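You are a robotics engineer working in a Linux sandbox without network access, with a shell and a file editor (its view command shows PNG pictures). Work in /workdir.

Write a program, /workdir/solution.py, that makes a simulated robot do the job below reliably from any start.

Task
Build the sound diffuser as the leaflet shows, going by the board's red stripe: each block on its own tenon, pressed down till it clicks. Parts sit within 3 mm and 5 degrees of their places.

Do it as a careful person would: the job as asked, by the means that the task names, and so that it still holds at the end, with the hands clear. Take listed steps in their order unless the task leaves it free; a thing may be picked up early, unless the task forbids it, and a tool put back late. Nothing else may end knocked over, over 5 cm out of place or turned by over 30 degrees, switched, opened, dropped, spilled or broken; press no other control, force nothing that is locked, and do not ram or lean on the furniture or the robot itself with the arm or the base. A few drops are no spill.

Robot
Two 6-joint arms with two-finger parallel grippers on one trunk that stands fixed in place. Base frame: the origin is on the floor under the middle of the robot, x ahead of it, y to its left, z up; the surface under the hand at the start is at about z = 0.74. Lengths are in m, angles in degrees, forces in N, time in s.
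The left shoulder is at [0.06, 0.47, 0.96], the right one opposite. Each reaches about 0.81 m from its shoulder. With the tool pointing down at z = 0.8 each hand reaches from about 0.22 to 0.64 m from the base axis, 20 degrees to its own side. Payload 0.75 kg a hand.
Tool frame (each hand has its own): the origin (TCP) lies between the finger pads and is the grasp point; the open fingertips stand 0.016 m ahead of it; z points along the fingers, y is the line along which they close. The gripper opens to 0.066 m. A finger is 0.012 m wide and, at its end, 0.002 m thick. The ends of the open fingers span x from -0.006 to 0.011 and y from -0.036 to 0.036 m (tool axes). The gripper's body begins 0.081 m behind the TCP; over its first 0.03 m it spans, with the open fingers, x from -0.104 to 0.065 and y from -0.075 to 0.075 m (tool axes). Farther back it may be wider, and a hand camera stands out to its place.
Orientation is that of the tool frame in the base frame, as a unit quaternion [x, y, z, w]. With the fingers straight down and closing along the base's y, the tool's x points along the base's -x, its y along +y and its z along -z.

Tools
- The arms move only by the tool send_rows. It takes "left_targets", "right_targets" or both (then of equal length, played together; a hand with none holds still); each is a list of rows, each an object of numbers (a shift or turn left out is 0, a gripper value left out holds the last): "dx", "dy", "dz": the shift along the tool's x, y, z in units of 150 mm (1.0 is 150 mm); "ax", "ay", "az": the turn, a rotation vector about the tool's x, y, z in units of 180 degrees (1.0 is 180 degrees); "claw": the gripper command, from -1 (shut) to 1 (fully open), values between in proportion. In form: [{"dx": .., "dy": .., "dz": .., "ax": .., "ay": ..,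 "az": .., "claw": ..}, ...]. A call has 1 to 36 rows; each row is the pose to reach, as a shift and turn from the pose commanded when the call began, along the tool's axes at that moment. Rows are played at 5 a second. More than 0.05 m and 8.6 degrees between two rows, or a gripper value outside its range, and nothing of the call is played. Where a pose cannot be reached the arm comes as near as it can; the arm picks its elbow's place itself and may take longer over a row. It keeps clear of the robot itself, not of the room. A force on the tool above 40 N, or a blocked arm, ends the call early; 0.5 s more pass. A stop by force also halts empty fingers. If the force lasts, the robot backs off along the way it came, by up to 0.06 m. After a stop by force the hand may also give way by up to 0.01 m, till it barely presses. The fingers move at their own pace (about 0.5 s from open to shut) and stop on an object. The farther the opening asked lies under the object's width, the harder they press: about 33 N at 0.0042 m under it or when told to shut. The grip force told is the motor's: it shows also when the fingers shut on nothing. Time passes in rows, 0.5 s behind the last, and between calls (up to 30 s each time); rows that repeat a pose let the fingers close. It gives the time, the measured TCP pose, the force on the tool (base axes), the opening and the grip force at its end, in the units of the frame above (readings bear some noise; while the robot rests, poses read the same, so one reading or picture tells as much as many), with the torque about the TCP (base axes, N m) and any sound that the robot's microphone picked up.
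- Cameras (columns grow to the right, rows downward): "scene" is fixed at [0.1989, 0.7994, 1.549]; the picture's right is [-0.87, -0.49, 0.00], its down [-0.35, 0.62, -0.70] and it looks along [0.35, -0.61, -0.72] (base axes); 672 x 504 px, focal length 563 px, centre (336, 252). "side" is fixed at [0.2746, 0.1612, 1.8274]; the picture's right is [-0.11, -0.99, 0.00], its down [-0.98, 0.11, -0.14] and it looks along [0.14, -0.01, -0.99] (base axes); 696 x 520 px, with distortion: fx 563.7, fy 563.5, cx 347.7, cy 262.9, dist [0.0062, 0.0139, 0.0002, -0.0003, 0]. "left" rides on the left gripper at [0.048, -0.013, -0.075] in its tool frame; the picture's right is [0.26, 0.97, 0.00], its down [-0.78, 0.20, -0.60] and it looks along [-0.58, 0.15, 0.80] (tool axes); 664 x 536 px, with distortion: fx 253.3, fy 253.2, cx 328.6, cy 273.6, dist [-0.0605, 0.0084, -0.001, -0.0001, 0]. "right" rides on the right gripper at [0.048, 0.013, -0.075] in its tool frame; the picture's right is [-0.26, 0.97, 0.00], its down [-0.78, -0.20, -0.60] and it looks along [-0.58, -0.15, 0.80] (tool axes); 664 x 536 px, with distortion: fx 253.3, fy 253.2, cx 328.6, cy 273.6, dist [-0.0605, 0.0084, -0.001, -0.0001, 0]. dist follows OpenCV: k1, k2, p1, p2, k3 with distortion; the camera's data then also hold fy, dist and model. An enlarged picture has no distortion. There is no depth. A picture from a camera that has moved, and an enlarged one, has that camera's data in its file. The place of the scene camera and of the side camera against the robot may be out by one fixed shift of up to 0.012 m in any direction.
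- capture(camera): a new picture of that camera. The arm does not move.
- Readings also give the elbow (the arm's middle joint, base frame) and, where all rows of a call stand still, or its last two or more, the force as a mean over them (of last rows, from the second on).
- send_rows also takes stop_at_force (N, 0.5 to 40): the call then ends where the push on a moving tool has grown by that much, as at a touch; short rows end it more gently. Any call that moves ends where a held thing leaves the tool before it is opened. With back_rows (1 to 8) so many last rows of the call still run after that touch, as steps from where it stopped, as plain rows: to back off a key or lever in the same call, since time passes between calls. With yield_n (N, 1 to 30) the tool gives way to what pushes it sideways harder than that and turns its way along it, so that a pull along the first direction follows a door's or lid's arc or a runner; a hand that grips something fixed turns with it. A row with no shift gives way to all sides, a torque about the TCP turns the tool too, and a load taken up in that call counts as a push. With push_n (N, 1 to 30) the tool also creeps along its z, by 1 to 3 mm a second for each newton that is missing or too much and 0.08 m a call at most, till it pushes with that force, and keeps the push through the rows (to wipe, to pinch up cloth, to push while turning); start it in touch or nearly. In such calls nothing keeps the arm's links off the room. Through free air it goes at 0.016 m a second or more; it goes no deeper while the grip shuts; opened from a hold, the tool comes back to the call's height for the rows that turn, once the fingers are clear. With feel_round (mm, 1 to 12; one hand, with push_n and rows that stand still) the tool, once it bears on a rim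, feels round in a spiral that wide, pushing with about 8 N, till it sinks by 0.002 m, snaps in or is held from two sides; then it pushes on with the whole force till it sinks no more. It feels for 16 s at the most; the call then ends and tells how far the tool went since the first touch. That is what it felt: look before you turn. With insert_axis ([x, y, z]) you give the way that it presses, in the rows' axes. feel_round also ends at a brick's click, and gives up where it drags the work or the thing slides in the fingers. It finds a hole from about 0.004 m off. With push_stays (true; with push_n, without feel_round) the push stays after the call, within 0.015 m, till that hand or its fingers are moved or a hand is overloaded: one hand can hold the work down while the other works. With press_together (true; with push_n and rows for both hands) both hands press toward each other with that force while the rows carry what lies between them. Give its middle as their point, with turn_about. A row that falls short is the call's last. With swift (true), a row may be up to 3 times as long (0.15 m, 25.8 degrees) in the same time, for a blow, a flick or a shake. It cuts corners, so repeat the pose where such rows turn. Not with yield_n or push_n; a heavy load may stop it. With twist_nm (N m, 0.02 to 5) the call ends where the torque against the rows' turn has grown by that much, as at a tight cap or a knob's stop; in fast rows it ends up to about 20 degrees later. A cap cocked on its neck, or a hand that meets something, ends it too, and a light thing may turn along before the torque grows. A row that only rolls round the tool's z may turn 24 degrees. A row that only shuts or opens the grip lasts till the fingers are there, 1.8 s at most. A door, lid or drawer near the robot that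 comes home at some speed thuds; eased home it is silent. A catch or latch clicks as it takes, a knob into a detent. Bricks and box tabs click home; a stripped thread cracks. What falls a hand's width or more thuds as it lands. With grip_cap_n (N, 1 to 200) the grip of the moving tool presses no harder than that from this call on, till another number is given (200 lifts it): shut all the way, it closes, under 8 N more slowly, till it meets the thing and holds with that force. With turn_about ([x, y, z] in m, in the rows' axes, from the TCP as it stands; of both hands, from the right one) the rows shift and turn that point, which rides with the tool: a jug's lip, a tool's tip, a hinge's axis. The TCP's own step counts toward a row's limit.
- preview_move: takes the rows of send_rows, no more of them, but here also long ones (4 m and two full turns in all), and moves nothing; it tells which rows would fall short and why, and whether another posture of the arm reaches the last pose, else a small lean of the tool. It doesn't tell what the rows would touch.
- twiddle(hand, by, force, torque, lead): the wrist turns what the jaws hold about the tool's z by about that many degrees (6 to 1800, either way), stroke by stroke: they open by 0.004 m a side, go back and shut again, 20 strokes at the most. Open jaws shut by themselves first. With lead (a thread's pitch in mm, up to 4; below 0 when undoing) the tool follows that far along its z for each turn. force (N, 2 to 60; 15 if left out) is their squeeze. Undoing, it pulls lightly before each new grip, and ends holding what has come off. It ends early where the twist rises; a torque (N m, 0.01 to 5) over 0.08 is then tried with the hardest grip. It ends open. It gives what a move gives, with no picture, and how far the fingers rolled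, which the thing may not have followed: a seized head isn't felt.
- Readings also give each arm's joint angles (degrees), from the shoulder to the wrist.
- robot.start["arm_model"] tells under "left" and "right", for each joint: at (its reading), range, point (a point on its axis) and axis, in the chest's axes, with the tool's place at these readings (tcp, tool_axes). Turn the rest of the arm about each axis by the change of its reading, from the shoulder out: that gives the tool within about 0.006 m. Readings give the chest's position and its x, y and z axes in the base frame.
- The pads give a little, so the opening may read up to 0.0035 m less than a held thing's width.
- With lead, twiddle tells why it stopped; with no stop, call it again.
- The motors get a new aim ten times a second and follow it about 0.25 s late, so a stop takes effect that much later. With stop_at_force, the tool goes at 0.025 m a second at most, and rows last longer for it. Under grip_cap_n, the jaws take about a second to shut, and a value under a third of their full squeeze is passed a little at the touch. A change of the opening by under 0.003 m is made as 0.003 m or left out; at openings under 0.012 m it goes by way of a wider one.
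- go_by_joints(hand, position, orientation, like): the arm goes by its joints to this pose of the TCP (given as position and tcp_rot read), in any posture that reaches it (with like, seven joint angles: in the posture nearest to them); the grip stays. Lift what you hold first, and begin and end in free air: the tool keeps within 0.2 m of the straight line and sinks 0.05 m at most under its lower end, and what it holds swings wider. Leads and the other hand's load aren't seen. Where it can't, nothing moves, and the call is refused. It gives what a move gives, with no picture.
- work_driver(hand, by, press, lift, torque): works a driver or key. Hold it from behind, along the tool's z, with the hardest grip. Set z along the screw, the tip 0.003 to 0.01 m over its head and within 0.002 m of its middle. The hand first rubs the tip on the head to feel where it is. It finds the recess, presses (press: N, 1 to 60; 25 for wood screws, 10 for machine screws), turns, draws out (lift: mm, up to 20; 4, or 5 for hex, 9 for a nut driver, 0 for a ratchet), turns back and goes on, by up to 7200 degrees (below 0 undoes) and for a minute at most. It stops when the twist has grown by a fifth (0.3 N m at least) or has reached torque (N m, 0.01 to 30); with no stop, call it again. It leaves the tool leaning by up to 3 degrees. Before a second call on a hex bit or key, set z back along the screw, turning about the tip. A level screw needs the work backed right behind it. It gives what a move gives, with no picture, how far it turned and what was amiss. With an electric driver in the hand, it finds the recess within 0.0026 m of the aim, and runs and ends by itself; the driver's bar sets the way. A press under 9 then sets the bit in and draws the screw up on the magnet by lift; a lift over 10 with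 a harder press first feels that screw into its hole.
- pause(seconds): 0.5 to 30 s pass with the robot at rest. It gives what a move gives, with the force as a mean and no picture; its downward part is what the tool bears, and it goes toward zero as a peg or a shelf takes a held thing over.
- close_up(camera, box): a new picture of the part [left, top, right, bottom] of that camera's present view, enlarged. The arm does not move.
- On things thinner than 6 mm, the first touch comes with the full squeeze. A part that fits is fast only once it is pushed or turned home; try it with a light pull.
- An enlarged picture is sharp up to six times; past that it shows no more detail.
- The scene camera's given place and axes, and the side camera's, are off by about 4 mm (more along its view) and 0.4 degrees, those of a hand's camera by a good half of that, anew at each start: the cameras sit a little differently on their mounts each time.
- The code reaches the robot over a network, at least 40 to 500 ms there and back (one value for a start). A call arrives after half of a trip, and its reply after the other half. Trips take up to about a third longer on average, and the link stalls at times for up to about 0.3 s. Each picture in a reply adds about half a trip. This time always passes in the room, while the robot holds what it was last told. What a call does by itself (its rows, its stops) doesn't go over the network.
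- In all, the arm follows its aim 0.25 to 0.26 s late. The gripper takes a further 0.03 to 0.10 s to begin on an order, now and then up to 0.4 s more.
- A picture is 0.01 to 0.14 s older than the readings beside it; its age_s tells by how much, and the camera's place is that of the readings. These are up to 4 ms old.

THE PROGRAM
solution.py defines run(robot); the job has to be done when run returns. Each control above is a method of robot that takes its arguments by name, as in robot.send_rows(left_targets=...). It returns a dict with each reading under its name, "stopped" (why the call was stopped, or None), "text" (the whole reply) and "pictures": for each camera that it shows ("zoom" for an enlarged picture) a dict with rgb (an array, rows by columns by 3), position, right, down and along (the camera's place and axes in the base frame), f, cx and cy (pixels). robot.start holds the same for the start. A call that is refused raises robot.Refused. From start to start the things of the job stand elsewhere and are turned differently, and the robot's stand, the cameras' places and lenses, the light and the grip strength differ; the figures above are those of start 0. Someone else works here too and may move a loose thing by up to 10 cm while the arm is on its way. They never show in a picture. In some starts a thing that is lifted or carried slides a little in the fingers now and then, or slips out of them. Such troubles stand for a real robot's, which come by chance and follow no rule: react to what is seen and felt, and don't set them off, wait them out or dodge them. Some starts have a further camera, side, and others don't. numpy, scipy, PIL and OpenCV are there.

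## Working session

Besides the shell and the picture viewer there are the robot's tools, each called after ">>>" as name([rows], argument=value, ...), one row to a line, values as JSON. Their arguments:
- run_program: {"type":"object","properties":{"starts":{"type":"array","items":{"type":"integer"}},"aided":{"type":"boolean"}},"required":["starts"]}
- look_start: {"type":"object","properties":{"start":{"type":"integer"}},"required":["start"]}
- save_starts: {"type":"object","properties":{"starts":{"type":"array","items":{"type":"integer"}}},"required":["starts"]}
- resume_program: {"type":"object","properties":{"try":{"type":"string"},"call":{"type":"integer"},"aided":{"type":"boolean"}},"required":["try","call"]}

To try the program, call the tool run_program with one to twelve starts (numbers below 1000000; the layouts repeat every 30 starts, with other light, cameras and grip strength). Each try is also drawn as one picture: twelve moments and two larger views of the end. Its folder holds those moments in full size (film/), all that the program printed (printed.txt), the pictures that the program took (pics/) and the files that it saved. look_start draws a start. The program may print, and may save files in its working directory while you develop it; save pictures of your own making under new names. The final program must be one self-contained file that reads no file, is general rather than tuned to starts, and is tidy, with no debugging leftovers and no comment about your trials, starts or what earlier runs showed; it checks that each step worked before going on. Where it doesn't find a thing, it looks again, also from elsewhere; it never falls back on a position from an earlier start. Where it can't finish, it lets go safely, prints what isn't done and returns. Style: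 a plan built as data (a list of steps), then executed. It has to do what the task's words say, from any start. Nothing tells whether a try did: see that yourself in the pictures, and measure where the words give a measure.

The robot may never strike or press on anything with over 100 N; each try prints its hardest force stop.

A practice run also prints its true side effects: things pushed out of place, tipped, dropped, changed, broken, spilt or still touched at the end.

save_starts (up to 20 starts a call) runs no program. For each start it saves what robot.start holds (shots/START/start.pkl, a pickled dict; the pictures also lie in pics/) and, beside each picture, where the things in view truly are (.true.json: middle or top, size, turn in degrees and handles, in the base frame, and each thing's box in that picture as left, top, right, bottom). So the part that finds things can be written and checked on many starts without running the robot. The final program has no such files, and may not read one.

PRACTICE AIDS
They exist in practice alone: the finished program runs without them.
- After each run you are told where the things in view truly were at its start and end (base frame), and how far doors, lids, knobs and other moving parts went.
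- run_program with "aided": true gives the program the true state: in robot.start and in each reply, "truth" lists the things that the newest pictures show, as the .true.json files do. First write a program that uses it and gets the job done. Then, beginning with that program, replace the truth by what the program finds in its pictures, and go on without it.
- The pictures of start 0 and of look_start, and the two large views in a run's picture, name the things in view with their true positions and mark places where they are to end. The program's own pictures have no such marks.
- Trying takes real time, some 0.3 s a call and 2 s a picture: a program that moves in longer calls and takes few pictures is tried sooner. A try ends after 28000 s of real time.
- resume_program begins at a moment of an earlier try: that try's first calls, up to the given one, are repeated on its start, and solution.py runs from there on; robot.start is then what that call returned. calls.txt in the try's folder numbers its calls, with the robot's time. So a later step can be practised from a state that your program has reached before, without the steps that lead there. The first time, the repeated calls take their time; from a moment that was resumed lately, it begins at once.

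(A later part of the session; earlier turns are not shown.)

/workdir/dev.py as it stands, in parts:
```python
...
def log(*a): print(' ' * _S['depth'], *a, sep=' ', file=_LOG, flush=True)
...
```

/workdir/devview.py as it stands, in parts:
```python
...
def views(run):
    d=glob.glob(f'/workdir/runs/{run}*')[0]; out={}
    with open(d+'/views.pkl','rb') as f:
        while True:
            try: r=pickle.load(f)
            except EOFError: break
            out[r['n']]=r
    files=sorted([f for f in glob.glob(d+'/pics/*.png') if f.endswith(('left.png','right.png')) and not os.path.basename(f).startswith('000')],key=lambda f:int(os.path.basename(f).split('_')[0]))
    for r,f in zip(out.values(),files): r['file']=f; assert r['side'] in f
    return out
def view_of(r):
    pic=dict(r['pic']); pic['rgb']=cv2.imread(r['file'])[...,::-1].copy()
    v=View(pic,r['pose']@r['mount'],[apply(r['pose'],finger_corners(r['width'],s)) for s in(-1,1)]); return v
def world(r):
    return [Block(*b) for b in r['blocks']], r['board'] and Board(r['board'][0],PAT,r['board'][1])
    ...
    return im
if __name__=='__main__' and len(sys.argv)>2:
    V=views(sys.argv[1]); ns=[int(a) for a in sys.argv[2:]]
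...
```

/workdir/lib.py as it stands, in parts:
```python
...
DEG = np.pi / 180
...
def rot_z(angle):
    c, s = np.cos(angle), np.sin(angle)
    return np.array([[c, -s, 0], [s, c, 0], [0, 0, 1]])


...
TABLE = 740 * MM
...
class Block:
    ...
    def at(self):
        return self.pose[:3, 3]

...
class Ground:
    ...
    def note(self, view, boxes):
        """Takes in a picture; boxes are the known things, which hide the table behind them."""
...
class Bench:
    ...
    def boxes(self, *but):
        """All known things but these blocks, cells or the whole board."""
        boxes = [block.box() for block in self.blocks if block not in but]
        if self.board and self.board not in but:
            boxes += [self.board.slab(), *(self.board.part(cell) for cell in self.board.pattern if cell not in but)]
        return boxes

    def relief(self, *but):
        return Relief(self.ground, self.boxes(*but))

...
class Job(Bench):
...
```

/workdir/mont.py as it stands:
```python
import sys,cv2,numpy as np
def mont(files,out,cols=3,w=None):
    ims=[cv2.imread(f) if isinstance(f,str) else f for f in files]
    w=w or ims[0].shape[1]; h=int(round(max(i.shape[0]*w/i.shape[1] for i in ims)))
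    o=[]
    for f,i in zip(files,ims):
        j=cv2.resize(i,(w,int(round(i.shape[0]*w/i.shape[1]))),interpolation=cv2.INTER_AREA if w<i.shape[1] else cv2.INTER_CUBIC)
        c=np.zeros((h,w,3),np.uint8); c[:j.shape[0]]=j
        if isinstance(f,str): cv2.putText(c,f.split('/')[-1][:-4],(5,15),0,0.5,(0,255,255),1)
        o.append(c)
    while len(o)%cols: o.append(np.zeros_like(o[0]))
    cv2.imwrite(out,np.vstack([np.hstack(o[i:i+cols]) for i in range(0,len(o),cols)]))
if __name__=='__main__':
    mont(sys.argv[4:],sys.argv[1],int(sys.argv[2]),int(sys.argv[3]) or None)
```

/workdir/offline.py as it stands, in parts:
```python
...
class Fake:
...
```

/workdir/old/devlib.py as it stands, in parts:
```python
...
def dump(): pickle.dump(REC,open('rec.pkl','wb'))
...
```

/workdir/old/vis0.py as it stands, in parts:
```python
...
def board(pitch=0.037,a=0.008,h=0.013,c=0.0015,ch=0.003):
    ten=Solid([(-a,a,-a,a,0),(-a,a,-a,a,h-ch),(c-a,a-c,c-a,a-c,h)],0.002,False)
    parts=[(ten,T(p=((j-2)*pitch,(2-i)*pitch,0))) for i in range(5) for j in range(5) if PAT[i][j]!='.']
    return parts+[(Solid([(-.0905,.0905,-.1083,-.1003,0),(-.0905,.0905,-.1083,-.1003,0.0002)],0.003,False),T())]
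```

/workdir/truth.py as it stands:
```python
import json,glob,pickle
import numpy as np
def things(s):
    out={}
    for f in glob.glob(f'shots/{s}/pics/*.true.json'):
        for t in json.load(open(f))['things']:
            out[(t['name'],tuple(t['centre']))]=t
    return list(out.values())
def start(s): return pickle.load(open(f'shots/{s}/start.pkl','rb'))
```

View /workdir/view/m.png

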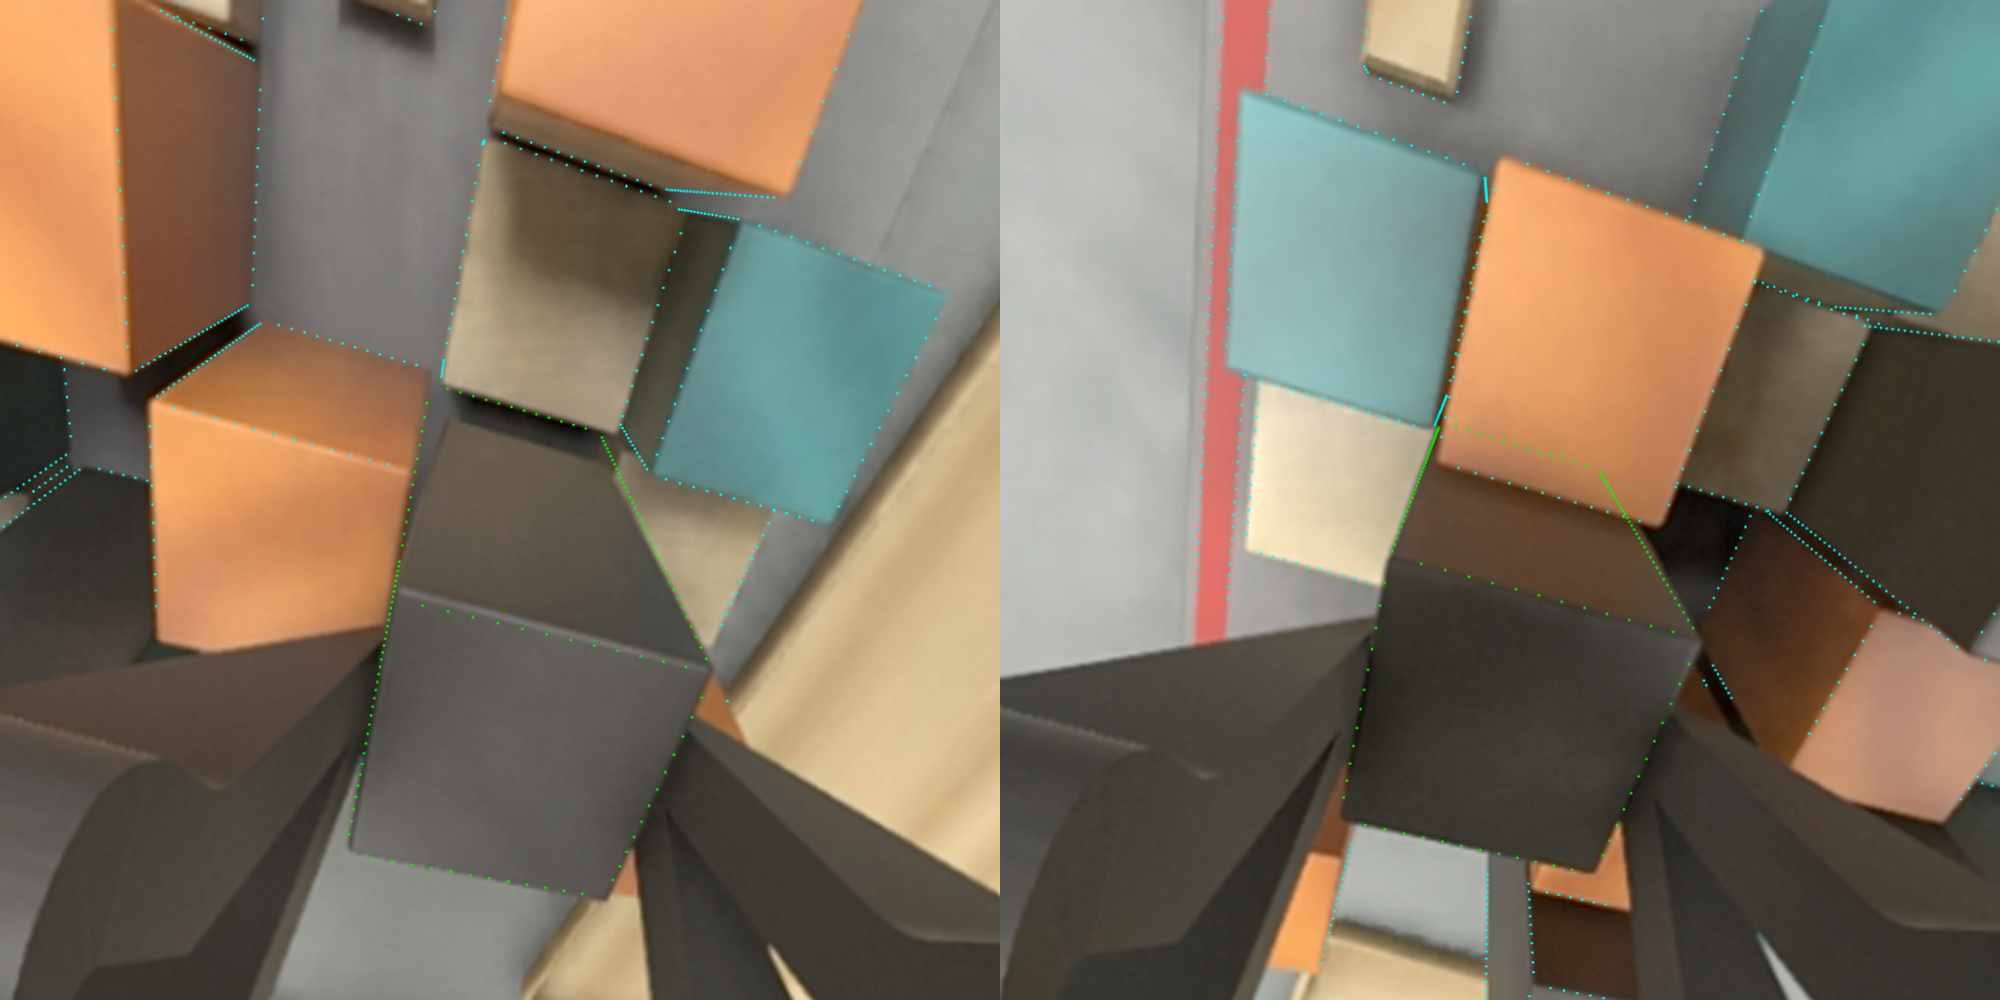

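```bash
cd /workdir && sed -n 1814,1832p runs/017_start7/log.txt | cut -c1-200; echo; grep -n "!!" runs/017_start0/log.txt | head -20;  grep -n "!!" runs/017_start1/log.txt | head; grep -n "!!" runs/017_start2/log.txt | head -3; python3 - <<'E'
import truth,numpy as np
for s in (0,1,2,7):
    print(s)
    for t in sorted(truth.things(s),key=lambda t:t['centre'][1]):
        if t['centre'][1]<0.1 or 'block' not in t['name']: print('  ',t['name'],t['centre'],t['size'],t['yaw'],t['tilt'])
E
```

```text
   move l [[425.5, 349.8, 864.0] y98.0 t180.0] off[2.4, -1.2, 8.7, -0.3, -1.1, 0.1] F[-2.0, 1.0, 18.0] w0.0 #1266
   move l [[425.5, 349.8, 905.0] y98.0 t180.0] off[-2.4, -0.5, -0.7, -0.2, -0.0, 0.1] F[-2.0, 1.0, -10.0] w0.0 #1267
 fit_block((4, 0)) #1268 t1440
  !! fit_block no black block can be taken up
 recover() #1268 t1440
  move l [[424.3, 349.1, 936.2] y98.1 t179.9] off[-1.6, -0.4, -0.4, 0.1, 0.2, 0.1] F[-2.0, 1.0, -9.0] w66.0 #1269
  check_board() #1269 t1441
   move l [[451.2, 375.2, 1009.5] y164.6 t180.0] off[-1.8, -0.7, -0.1, 0.1, 0.0, -0.2] F[-15.0, 4.0, -7.0] w66.0 #1270
    follow_board -> <Fit [[461.9, 357.6, 760.7] y-81.9 t0.3] sup0.74 seen2864> 
     find_blocks -> () 
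    note_blocks -> v1271 cream0 teal0 orange0 black1 
  take_stock([0.424, 0.349, 0.906]) #1271 t1444
   move l [[414.8, 365.9, 987.5] y161.7 t180.0] off[0.2, -1.3, 1.6, -0.2, -0.3, 0.2] F[16.0, -5.0, 3.0] w66.0 #1272
     find_blocks -> () 
    note_blocks -> v1273 cream0 teal0 orange0 black1 
 fit_block((4, 0)) #1273 t1446
  !! fit_block no black block can be taken up
 recover() #1273 t1446
  move l [[414.7, 364.4, 1019.4] y161.8 t179.7] off[0.2, 0.2, -0.8, -0.0, 0.2, -0.0] F[-1.0, 0.0, -10.0] w66.0 #1274

431:   !! pick the grasp planned for the teal block no longer suits
432:  !! fit_block the grasp planned for the teal block no longer suits
468:   !! pick the grasp planned for the teal block no longer suits
469:  !! fit_block the grasp planned for the teal block no longer suits
784:  !! fit_block no orange block can be taken up
797:  !! fit_block no orange block can be taken up
810:  !! fit_block no orange block can be taken up
823:  !! fit_block no orange block can be taken up
836:  !! fit_block no orange block can be taken up
849:  !! fit_block no orange block can be taken up
180:   !! pick the cream block is not where it was
181:  !! fit_block the cream block is not where it was
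487:   !! put_down the teal block has shifted in the fingers
488:  !! fit_block the teal block has shifted in the fingers
520:   !! pick the grasp planned for the teal block no longer suits
521:  !! fit_block the grasp planned for the teal block no longer suits
542:   !! pick the grasp planned for the teal block no longer suits
543:  !! fit_block the grasp planned for the teal block no longer suits
564:   !! pick the grasp planned for the teal block no longer suits
565:  !! fit_block the grasp planned for the teal block no longer suits
573:  !! fit_block no teal block can be taken up
586:  !! fit_block no teal block can be taken up
599:  !! fit_block no teal block can be taken up
0
   short block [0.455, -0.182, 0.761] [0.035, 0.035, 0.048] 48.0 90
   medium block [0.537, -0.167, 0.78] [0.035, 0.035, 0.072] -90.0 0
   low block [0.353, -0.107, 0.752] [0.035, 0.035, 0.024] -79.0 0
   medium block [0.537, -0.094, 0.78] [0.035, 0.035, 0.072] -90.0 0
   short block [0.537, -0.025, 0.768] [0.035, 0.035, 0.048] -90.0 0
   medium block [0.604, -0.025, 0.78] [0.035, 0.035, 0.072] -90.0 0
   low block [0.47, -0.023, 0.756] [0.035, 0.035, 0.024] -90.0 0
   diffuser board [0.535, 0.196, 0.756] [0.2, 0.212, 0.033] -94.0 0
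1
   short block [0.381, -0.257, 0.757] [0.035, 0.035, 0.048] -92.0 90
   medium block [0.537, -0.217, 0.78] [0.035, 0.035, 0.072] -90.0 0
   low block [0.337, -0.173, 0.752] [0.035, 0.035, 0.024] 173.0 0
   medium block [0.537, -0.144, 0.78] [0.035, 0.035, 0.072] -90.0 0
   short block [0.537, -0.075, 0.768] [0.035, 0.035, 0.048] -90.0 0
   medium block [0.604, -0.075, 0.78] [0.035, 0.035, 0.072] -90.0 0
   low block [0.47, -0.073, 0.756] [0.035, 0.035, 0.024] -90.0 0
   diffuser board [0.502, 0.136, 0.756] [0.2, 0.212, 0.033] 179.0 0
2
   short block [0.397, -0.24, 0.757] [0.035, 0.035, 0.048] 71.0 90
   medium block [0.537, -0.217, 0.78] [0.035, 0.035, 0.072] -90.0 0
   medium block [0.537, -0.144, 0.78] [0.035, 0.035, 0.072] -90.0 0
   low block [0.342, -0.135, 0.752] [0.035, 0.035, 0.024] -29.0 0
   short block [0.537, -0.075, 0.768] [0.035, 0.035, 0.048] -90.0 0
   medium block [0.604, -0.075, 0.78] [0.035, 0.035, 0.072] -90.0 0
   low block [0.47, -0.073, 0.756] [0.035, 0.035, 0.024] -90.0 0
   diffuser board [0.568, 0.128, 0.756] [0.2, 0.212, 0.033] 92.0 0
7
   medium block [0.537, -0.017, 0.78] [0.035, 0.035, 0.072] -90.0 0
   low block [0.388, 0.028, 0.752] [0.035, 0.035, 0.024] 143.0 0
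   short block [0.329, 0.043, 0.757] [0.035, 0.035, 0.048] -93.0 90
   medium block [0.537, 0.056, 0.78] [0.035, 0.035, 0.072] -90.0 0
   diffuser board [0.561, 0.319, 0.756] [0.2, 0.212, 0.033] -84.0 0
```

```bash
cd /workdir && python3 - <<'E'
import truth,numpy as np,cv2
from lib import *
from mont import mont
ims=[]
for s in range(30):
    im=np.full((260,340,3),255,np.uint8)
    def px(p): return np.c_[(0.8-p[:,1])*250,(0.95-p[:,0])*260].astype(np.int32)
    for t in sorted(truth.things(s),key=lambda t:-t['size'][0]*t['size'][1]):
        sx,sy,sz=t['size']
        if t['tilt']>45 and 'block' in t['name']: sx=sz
        P=np.array([(-1,-1,0),(1,-1,0),(1,1,0),(-1,1,0)])*[sx/2,sy/2,0]@rot_z(t['yaw']*DEG).T+t['centre']
        c={'low':(150,220,240),'short':(160,160,0),'medium':(0,130,255),'tall':(0,0,0)}.get(t['name'].split()[0],(170,170,170))
        if 'block' in t['name']: cv2.fillConvexPoly(im,px(P),c if t['tilt']<45 else (255,0,255))
        else: cv2.polylines(im,[px(P)],True,(0,0,255) if 'board' in t['name'] else c,1)
    for y in(.47,-.47):
        c=px(np.array([[.06,y]]))[0]; cv2.ellipse(im,tuple(map(int,c)),(int(.58*250),int(.58*260)),0,0,360,(0,200,0),1)
    cv2.putText(im,str(s),(5,20),0,.7,(0,0,0),2); ims.append(im)
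cv2.imwrite('view/m.png',np.vstack([np.hstack(ims[i:i+6]) for i in range(0,30,6)]))
print({t['name'] for t in truth.things(0)})
E
```

```text
{'medium block', 'low block', 'short block', 'diffuser board', 'tall block'}
```

View /workdir/view/m.png

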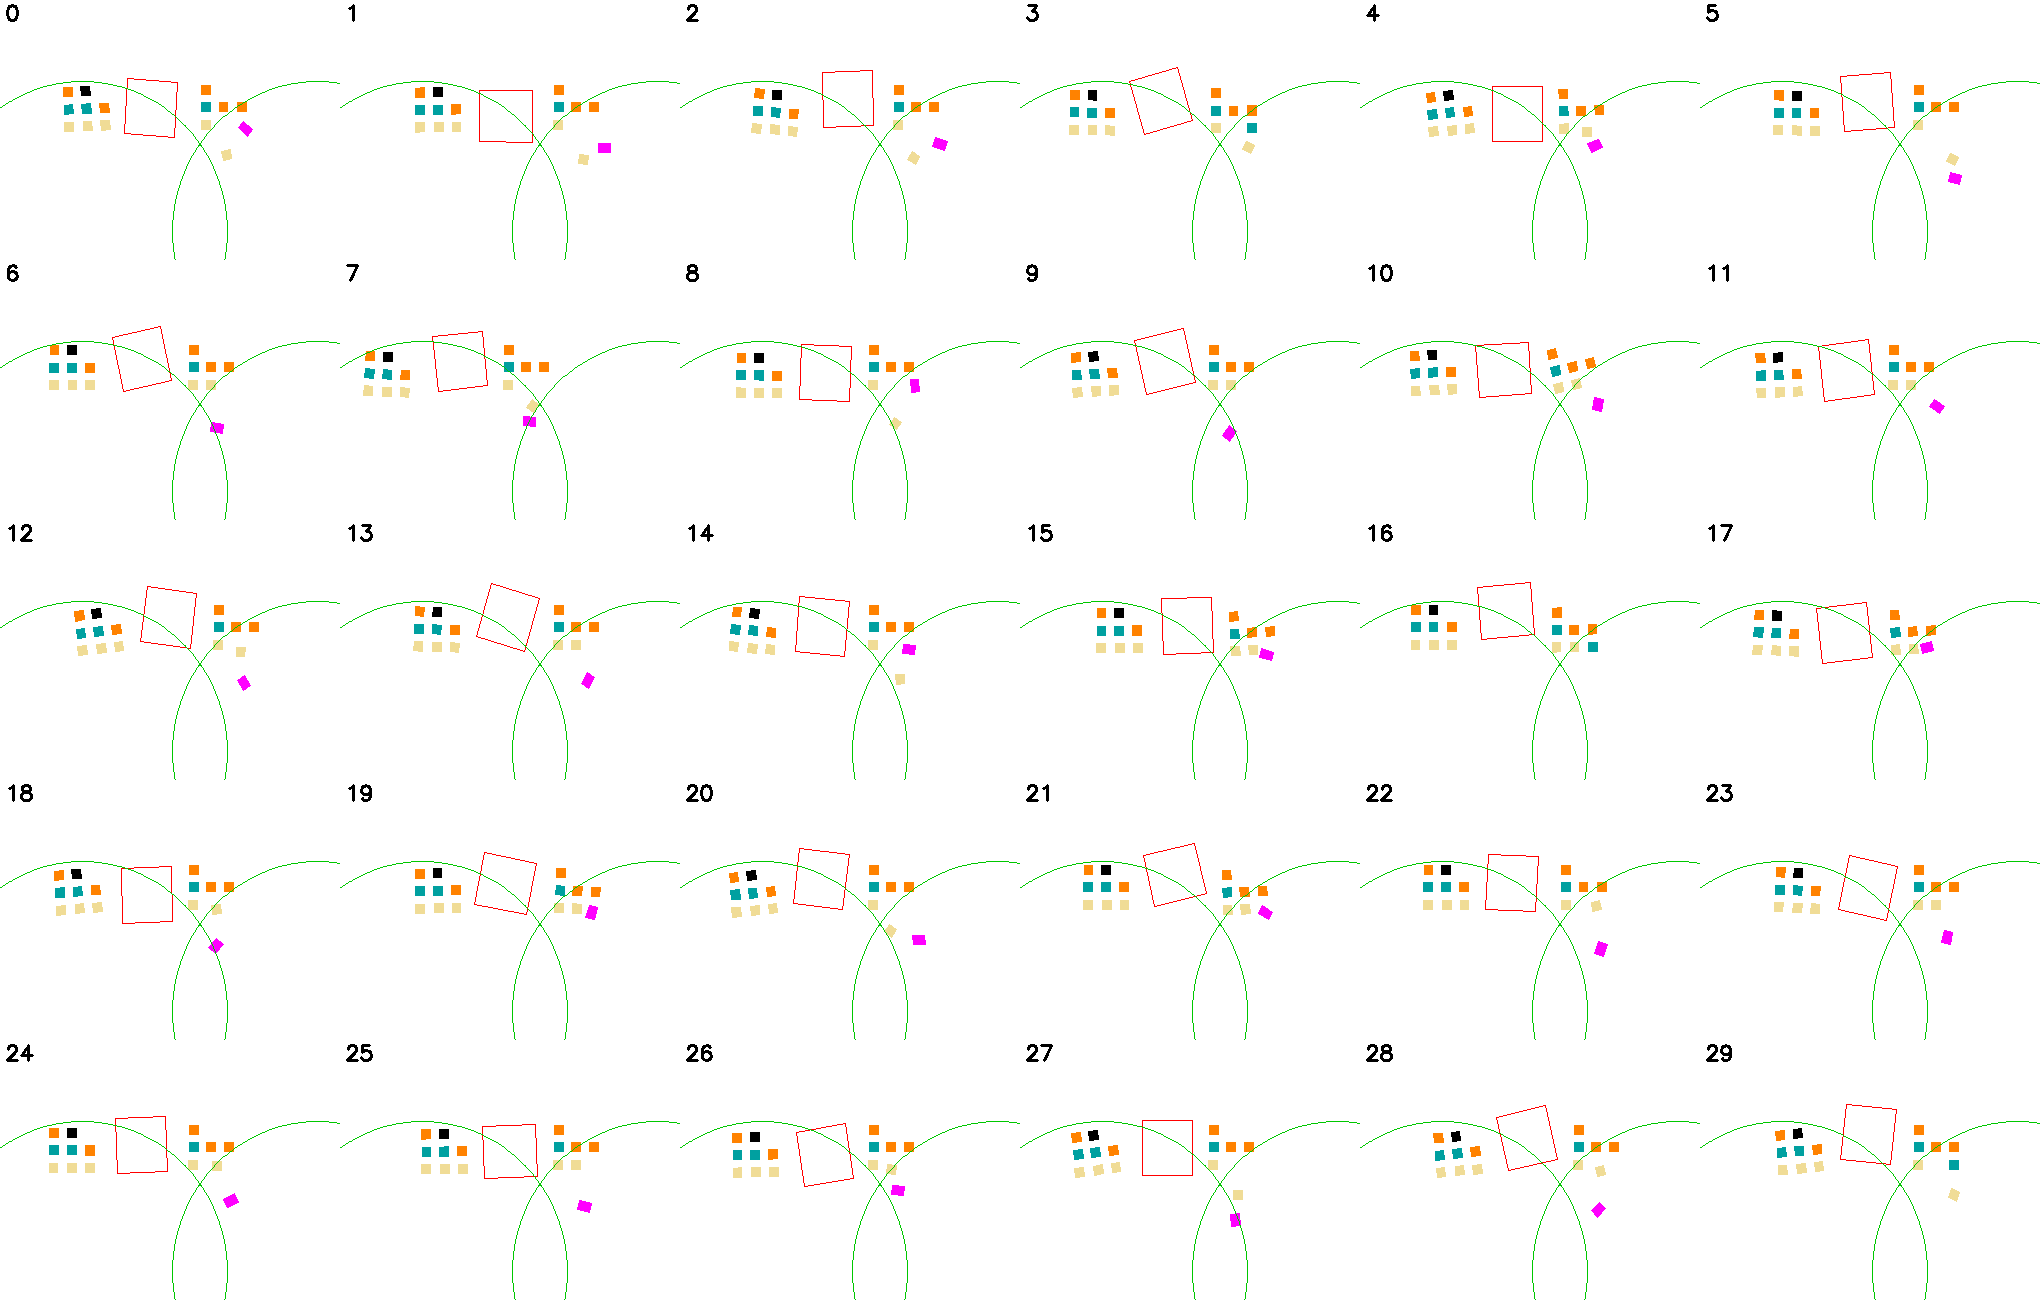

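```bash
cd /workdir && cat > replay.py <<'E'
exec(open('/workdir/devview.py').read().split("if __name__")[0])
import re,truth
def state(run,upto=10**9):
    V=views(run); log=open(glob.glob(f'/workdir/runs/{run}*')[0]+'/log.txt').read()
    first=int(re.findall(r'calibrate_arms\(left, right\) #(\d+)',log)[-1])
    ns=[int(n) for n in re.findall(r'note_blocks -> v(\d+)',log) if first<int(n)<=upto]
    j=Job(Fake(truth.start(int(run.split('start')[1])%30))); keys=list(V)
    for n in ns:
        r=V[keys[min(keys.index(n)+1,len(keys)-1)]]; j.blocks,j.board=world(r); j.ground.note(view_of(V[n]),j.boxes())
    return j
def relief_pic(j,k=2):
    h=j.relief().widened[0]; im=cv2.applyColorMap(np.clip((h-TABLE)*2000,0,255).astype(np.uint8),cv2.COLORMAP_JET)[::-1,::-1]
    return cv2.resize(im[40:320,80:620],None,fx=k,fy=k,interpolation=cv2.INTER_NEAREST)
if __name__=='__main__':
    ims=[]
    for run in ('017_start0','017_start1','017_start2','017_start7'):
        j=state(run); pickle.dump((j.ground,[(b.kind,b.pose,b.ends_known) for b in j.blocks],j.board.pose,j.board.filled),open(f'old/{run}.pkl','wb')) if 0 else None
        ims.append(relief_pic(j)); print(run,[(b.kind,b.at.round(3).tolist(),b.upright,b.ends_known) for b in j.blocks if b.at[1]<.2])
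    cv2.imwrite('view/m.png',np.vstack([np.hstack(ims[:2]),np.hstack(ims[2:])]))
E
time python3 replay.py; sed -n 440,525p runs/017_start1/log.txt | grep -v find_blocks | cut -c1-170
```

```text
017_start0 [('orange', [0.606, -0.025, 0.778], np.True_, True), ('black', [0.605, -0.095, 0.789], np.True_, True), ('black', [0.606, -0.168, 0.787], np.True_, True)]
017_start1 [('orange', [0.541, -0.139, 0.781], np.True_, True), ('teal', [0.543, -0.069, 0.768], np.True_, True), ('black', [0.609, -0.144, 0.792], np.True_, True), ('orange', [0.542, -0.213, 0.781], np.True_, True), ('black', [0.609, -0.218, 0.791], np.True_, True), ('orange', [0.613, -0.077, 0.778], np.True_, True), ('teal', [0.325, -0.188, 0.754], np.False_, True)]
017_start2 [('orange', [0.613, -0.08, 0.776], np.True_, True), ('black', [0.61, -0.153, 0.789], np.True_, True), ('orange', [0.544, -0.223, 0.778], np.True_, True), ('orange', [0.544, -0.149, 0.779], np.True_, True), ('black', [0.611, -0.225, 0.788], np.True_, True), ('teal', [0.401, -0.245, 0.753], np.False_, True)]
017_start7 [('black', [0.611, -0.008, 0.79], np.True_, True)]
    sight_seat -> ([[238.7, 120.7, 809.5] y88.8 t179.1], [  0.5   -1.74 -14.86  -0.29  -0.24   0.37]) 
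   move l [[238.7, 120.7, 825.5] y88.8 t179.1] off[0.1, 0.6, -0.8, 0.1, 0.1, -0.3] F[-0.0, 0.0, -7.0] w34.0 #344
     gauge -> [[3.1, 0.3, 24.4] y-179.9 t179.6] sup0.80 fits1 
     follow_board -> <Fit [[313.6, 159.6, 761.5] y178.7 t0.6] sup0.75 seen1548> 
    sight_seat -> ([[238.5, 120.5, 809.6] y88.8 t179.1], [  0.07  -0.88 -15.11  -0.03  -0.11   0.33]) 
   move l [[238.5, 120.5, 814.6] y88.8 t179.1] off[0.9, 1.3, 5.4, 0.0, -0.1, -0.2] F[-2.0, 4.0, 21.0] w34.0 #346
   move l [[238.5, 120.5, 826.6] y88.8 t179.1] off[-0.2, 1.0, -3.4, 0.0, 0.2, 0.2] F[-1.0, 2.0, -9.0] w34.0 #347
     gauge -> [[3.2, 0.3, 24.4] y-179.9 t179.7] sup0.80 fits1 
     follow_board -> <Fit [[313.5, 159.4, 761.3] y178.7 t0.6] sup0.76 seen1531> 
    sight_seat -> ([[238.4, 120.3, 809.4] y88.8 t179.1], [  0.91  -1.21 -13.42  -0.1   -0.31  -0.06]) 
   move l [[238.4, 120.3, 825.4] y88.8 t179.1] off[0.4, 0.2, -1.3, -0.0, 0.1, 0.2] F[-0.0, 2.0, -8.0] w34.0 #349
     gauge -> [[3.1, 0.3, 24.4] y-179.9 t179.7] sup0.81 fits1 
     follow_board -> <Fit [[313.6, 159.7, 761.3] y178.7 t0.6] sup0.75 seen1532> 
    sight_seat -> ([[238.5, 120.6, 809.4] y88.9 t179.1], [  0.1    0.03 -14.52   0.06  -0.17  -0.04]) 
   move l [[238.5, 120.6, 814.4] y88.9 t179.1] off[0.9, -0.2, -0.7, -0.1, -0.1, 0.0] F[2.0, -5.0, 5.0] w34.0 #351
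   move l [[238.5, 120.6, 807.4] y88.9 t179.1] off[1.1, -0.2, 2.6, -0.2, -0.1, 0.0] F[4.0, -7.0, 13.0] w34.0 #352
     gauge -> [[3.1, 0.3, 24.5] y-179.9 t179.6] sup0.79 fits1 
     follow_board -> <Fit [[314.3, 159.9, 761.7] y178.8 t0.6] sup0.75 seen1350> 
    sight_seat -> ([[239.2, 120.7, 809.7] y88.8 t178.9], [-0.26  0.42 -0.18  0.25  0.03 -0.07]) 
   move l [[238.5, 120.6, 839.4] y88.9 t179.1] off[0.7, -0.5, -0.4, 0.2, -0.1, 0.1] F[-1.0, 2.0, -9.0] w51.0 #355
  press_home((1, 4)) #355 t497
   move l [[239.4, 120.5, 839.0] y89.0 t180.0] off[1.1, -0.4, 0.4, 0.2, 0.1, -0.1] F[6.0, -14.0, -3.0] w51.0 #356
   move l [[239.4, 120.5, 819.0] y89.0 t180.0] off[1.7, 0.5, 5.8, -0.3, -0.2, 0.1] F[0.0, 1.0, 22.0] w0.0 #358
   HEARD snap #359
   move l [[239.4, 120.5, 816.0] y89.0 t180.0] off[1.3, 1.6, 7.8, -0.1, -0.1, 0.1] F[0.0, 2.0, 29.0] w0.0 #359
   move l [[239.4, 120.5, 857.0] y89.0 t180.0] off[0.5, -0.4, 0.8, -0.1, 0.1, 0.1] F[-0.0, 1.0, -9.0] w0.0 #360
 fit_block((2, 0)) #361 t505
  peer_at_ends(<teal [0.382, -0.251, 0.758] tilt90 m0.85 e0>) #361 t505
   move l [[300.0, 470.1, 1000.0] y180.0 t180.0] off[-1.3, -0.7, -3.3, -1.3, 0.6, -0.3] F[-9.0, -2.0, -7.0] w65.6 #362
   move r [[383.2, -371.9, 876.0] y176.8 t180.0] off[-0.8, 2.7, -1.6, -0.1, -0.0, 0.4] F[-9.0, -3.0, 2.0] w65.1 #363
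   move r [[383.2, -371.9, 870.1] y176.8 t180.0] off[-1.0, 0.7, -1.3, -0.2, 0.2, 0.1] F[0.0, 2.0, 5.0] w65.1 #364
    note_blocks -> v365 cream0 teal2 orange5 black5 
    plan_move -> (<G right open65 cost3.3>, [[270.0, -50.0, 764.0] y-15.0 t0.0]) 
   plan_move -> (<G right open51 cost1.0>, [[330.0, -230.0, 757.5] y0.0 t90.0]) cpu1.7
  pick(<teal [0.386, -0.256, 0.759] tilt91 m0.80 e1>, <G right open51 cost1.0>) #365 t511
   move r [[386.1, -251.4, 851.1] y-93.3 t170.0] off[1.2, -0.9, 0.4, -0.3, -0.2, -0.2] F[-9.0, -8.0, 2.0] w65.1 #366
   move r [[386.1, -251.4, 842.3] y-93.3 t170.0] off[-0.4, -0.5, 0.4, -0.1, -0.0, -0.0] F[2.0, 3.0, 5.0] w65.1 #367
    note_blocks -> v369 cream0 teal2 orange5 black5 
   move r [[383.6, -249.7, 812.0] y-92.5 t169.9] off[0.1, -0.0, -0.3, -0.0, -0.1, 0.2] F[2.0, 1.0, 4.0] w65.1 #370
   move r [[384.0, -250.4, 768.7] y-92.6 t169.8] off[1.4, 0.5, 1.1, -0.0, -0.0, -0.0] F[3.0, 2.0, 5.0] w47.3 #373
   move r [[385.4, -251.1, 809.3] y-92.8 t169.5] off[-2.1, -1.1, -5.9, -0.2, 0.5, 0.3] F[-0.0, -3.0, -8.0] w34.0 #375
  put_down(right, [[330.0, -230.0, 757.5] y0.0 t90.0]) #375 t526
   move r [[330.0, -235.1, 799.9] y90.0 t169.2] off[-1.6, -0.0, -4.3, -0.4, 0.6, 0.2] F[10.0, 6.0, -6.0] w34.0 #376
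   move r [[330.0, -235.1, 791.4] y90.0 t169.2] off[0.9, -0.4, -0.5, 0.1, -0.4, -0.3] F[-2.0, -0.0, 3.0] w34.0 #377
    gauge -> [[4.2, 0.2, 12.9] y2.3 t78.0] sup0.80 fits27 
   !! put_down the teal block has shifted in the fingers
  !! fit_block the teal block has shifted in the fingers
 recover() #378 t533
  move r [[329.7, -236.1, 820.0] y89.7 t169.1] off[0.1, -0.4, 0.9, 0.1, -0.2, 0.0] F[-0.0, 1.0, -10.0] w34.0 #379
   gauge -> [[4.2, 0.2, 13.0] y3.4 t78.1] sup0.83 fits1 
    plan_move -> (<G right open65 cost3.4>, [[270.0, -50.0, 764.0] y-15.0 t0.0]) 
   plan_move -> (<G right open66 cost0.0>, [[330.0, -190.0, 757.5] y0.0 t90.0]) 
  put_down(right, [[330.0, -190.0, 757.5] y0.0 t90.0]) #380 t535
   move r [[331.5, -196.7, 789.4] y105.6 t168.1] off[0.7, -0.0, -0.3, -0.1, -0.3, 0.0] F[-4.0, -7.0, 4.0] w34.0 #381
    gauge -> [[4.2, 0.1, 13.0] y4.5 t78.1] sup0.80 fits1 
   move r [[331.5, -196.7, 779.3] y105.7 t168.0] off[-0.2, -1.8, -0.1, 0.0, -0.2, 0.0] F[2.0, 2.0, 5.0] w34.0 #383
   move r [[331.5, -196.7, 766.3] y105.7 t168.0] off[1.0, -0.1, 3.3, 0.0, 0.2, -0.2] F[-7.0, -7.0, 11.0] w34.0 #384
   move r [[331.5, -196.7, 799.3] y105.7 t168.0] off[0.6, 1.0, 0.9, 0.1, 0.1, 0.2] F[-1.0, -1.0, -9.0] w64.8 #386
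  check_board() #386 t542
   move r [[332.1, -195.7, 811.5] y105.9 t167.9] off[0.5, 0.7, -0.1, 0.1, 0.1, 0.3] F[-2.0, 0.0, -9.0] w64.8 #387
   move r [[300.0, -469.9, 1000.0] y180.0 t180.0] off[-2.4, 1.0, 1.2, 0.7, -0.7, -0.2] F[1.0, 1.0, -8.0] w64.8 #388
   move l [[314.9, 180.6, 1009.6] y129.3 t180.0] off[-2.3, 0.0, 2.0, 0.1, -0.8, 0.3] F[-9.0, 10.0, -6.0] w65.6 #389
    follow_board -> <Fit [[311.8, 157.7, 762.1] y178.5 t0.4] sup0.81 seen1963> 
    note_blocks -> v390 cream0 teal2 orange5 black5 
  take_stock([0.33, -0.236, 0.79]) #390 t549
   move l [[300.0, 470.1, 1000.0] y180.0 t180.0] off[0.3, -2.2, 2.5, -0.9, -0.6, -0.3] F[9.0, -2.0, 2.0] w65.6 #391
   move r [[297.6, -468.9, 1001.2] y179.7 t179.0] off[0.1, -0.3, 1.9, 0.0, -0.2, 0.0] F[0.0, 0.0, 2.0] w64.8 #392
   move r [[325.5, -254.1, 990.0] y-139.1 t180.0] off[1.2, 1.4, -4.5, -1.0, 0.1, -0.0] F[-8.0, -8.0, -4.0] w64.8 #394
    note_blocks -> v395 cream0 teal2 orange5 black5 
 fit_block((2, 0)) #395 t556
   plan_move -> (<G right open65 cost3.4>, [[270.0, -50.0, 764.0] y-15.0 t0.0]) 
  pick(<teal [0.328, -0.185, 0.758] tilt90 m0.76 e1>, <G right open65 cost3.4>) #395 t556
   move r [[322.3, -166.0, 837.1] y-74.4 t135.0] off[2.0, -0.8, -0.9, -0.0, 0.1, -0.1] F[-7.0, -14.0, 3.0] w64.8 #396
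    note_blocks -> v398 cream0 teal2 orange5 black5 
   move r [[319.8, -169.3, 791.1] y-75.0 t134.7] off[0.4, -0.1, 2.2, -0.4, -0.2, -0.2] F[2.0, 4.0, 5.0] w64.8 #399
   !! pick the grasp planned for the teal block no longer suits
  !! fit_block the grasp planned for the teal block no longer suits
 recover() #400 t563
  move r [[319.8, -168.6, 822.2] y-75.1 t134.4] off[-1.4, -2.7, -8.8, -1.2, 0.7, 0.0] F[3.0, 3.0, -9.0] w64.8 #401
  check_board() #401 t565
   move r [[300.0, -469.9, 1000.0] y180.0 t180.0] off[-1.8, 3.5, -2.7, 1.1, 0.2, 0.2] F[2.0, 0.0, -8.0] w64.8 #402
real	0m18.030s
user	0m16.628s
sys	0m1.829s
```

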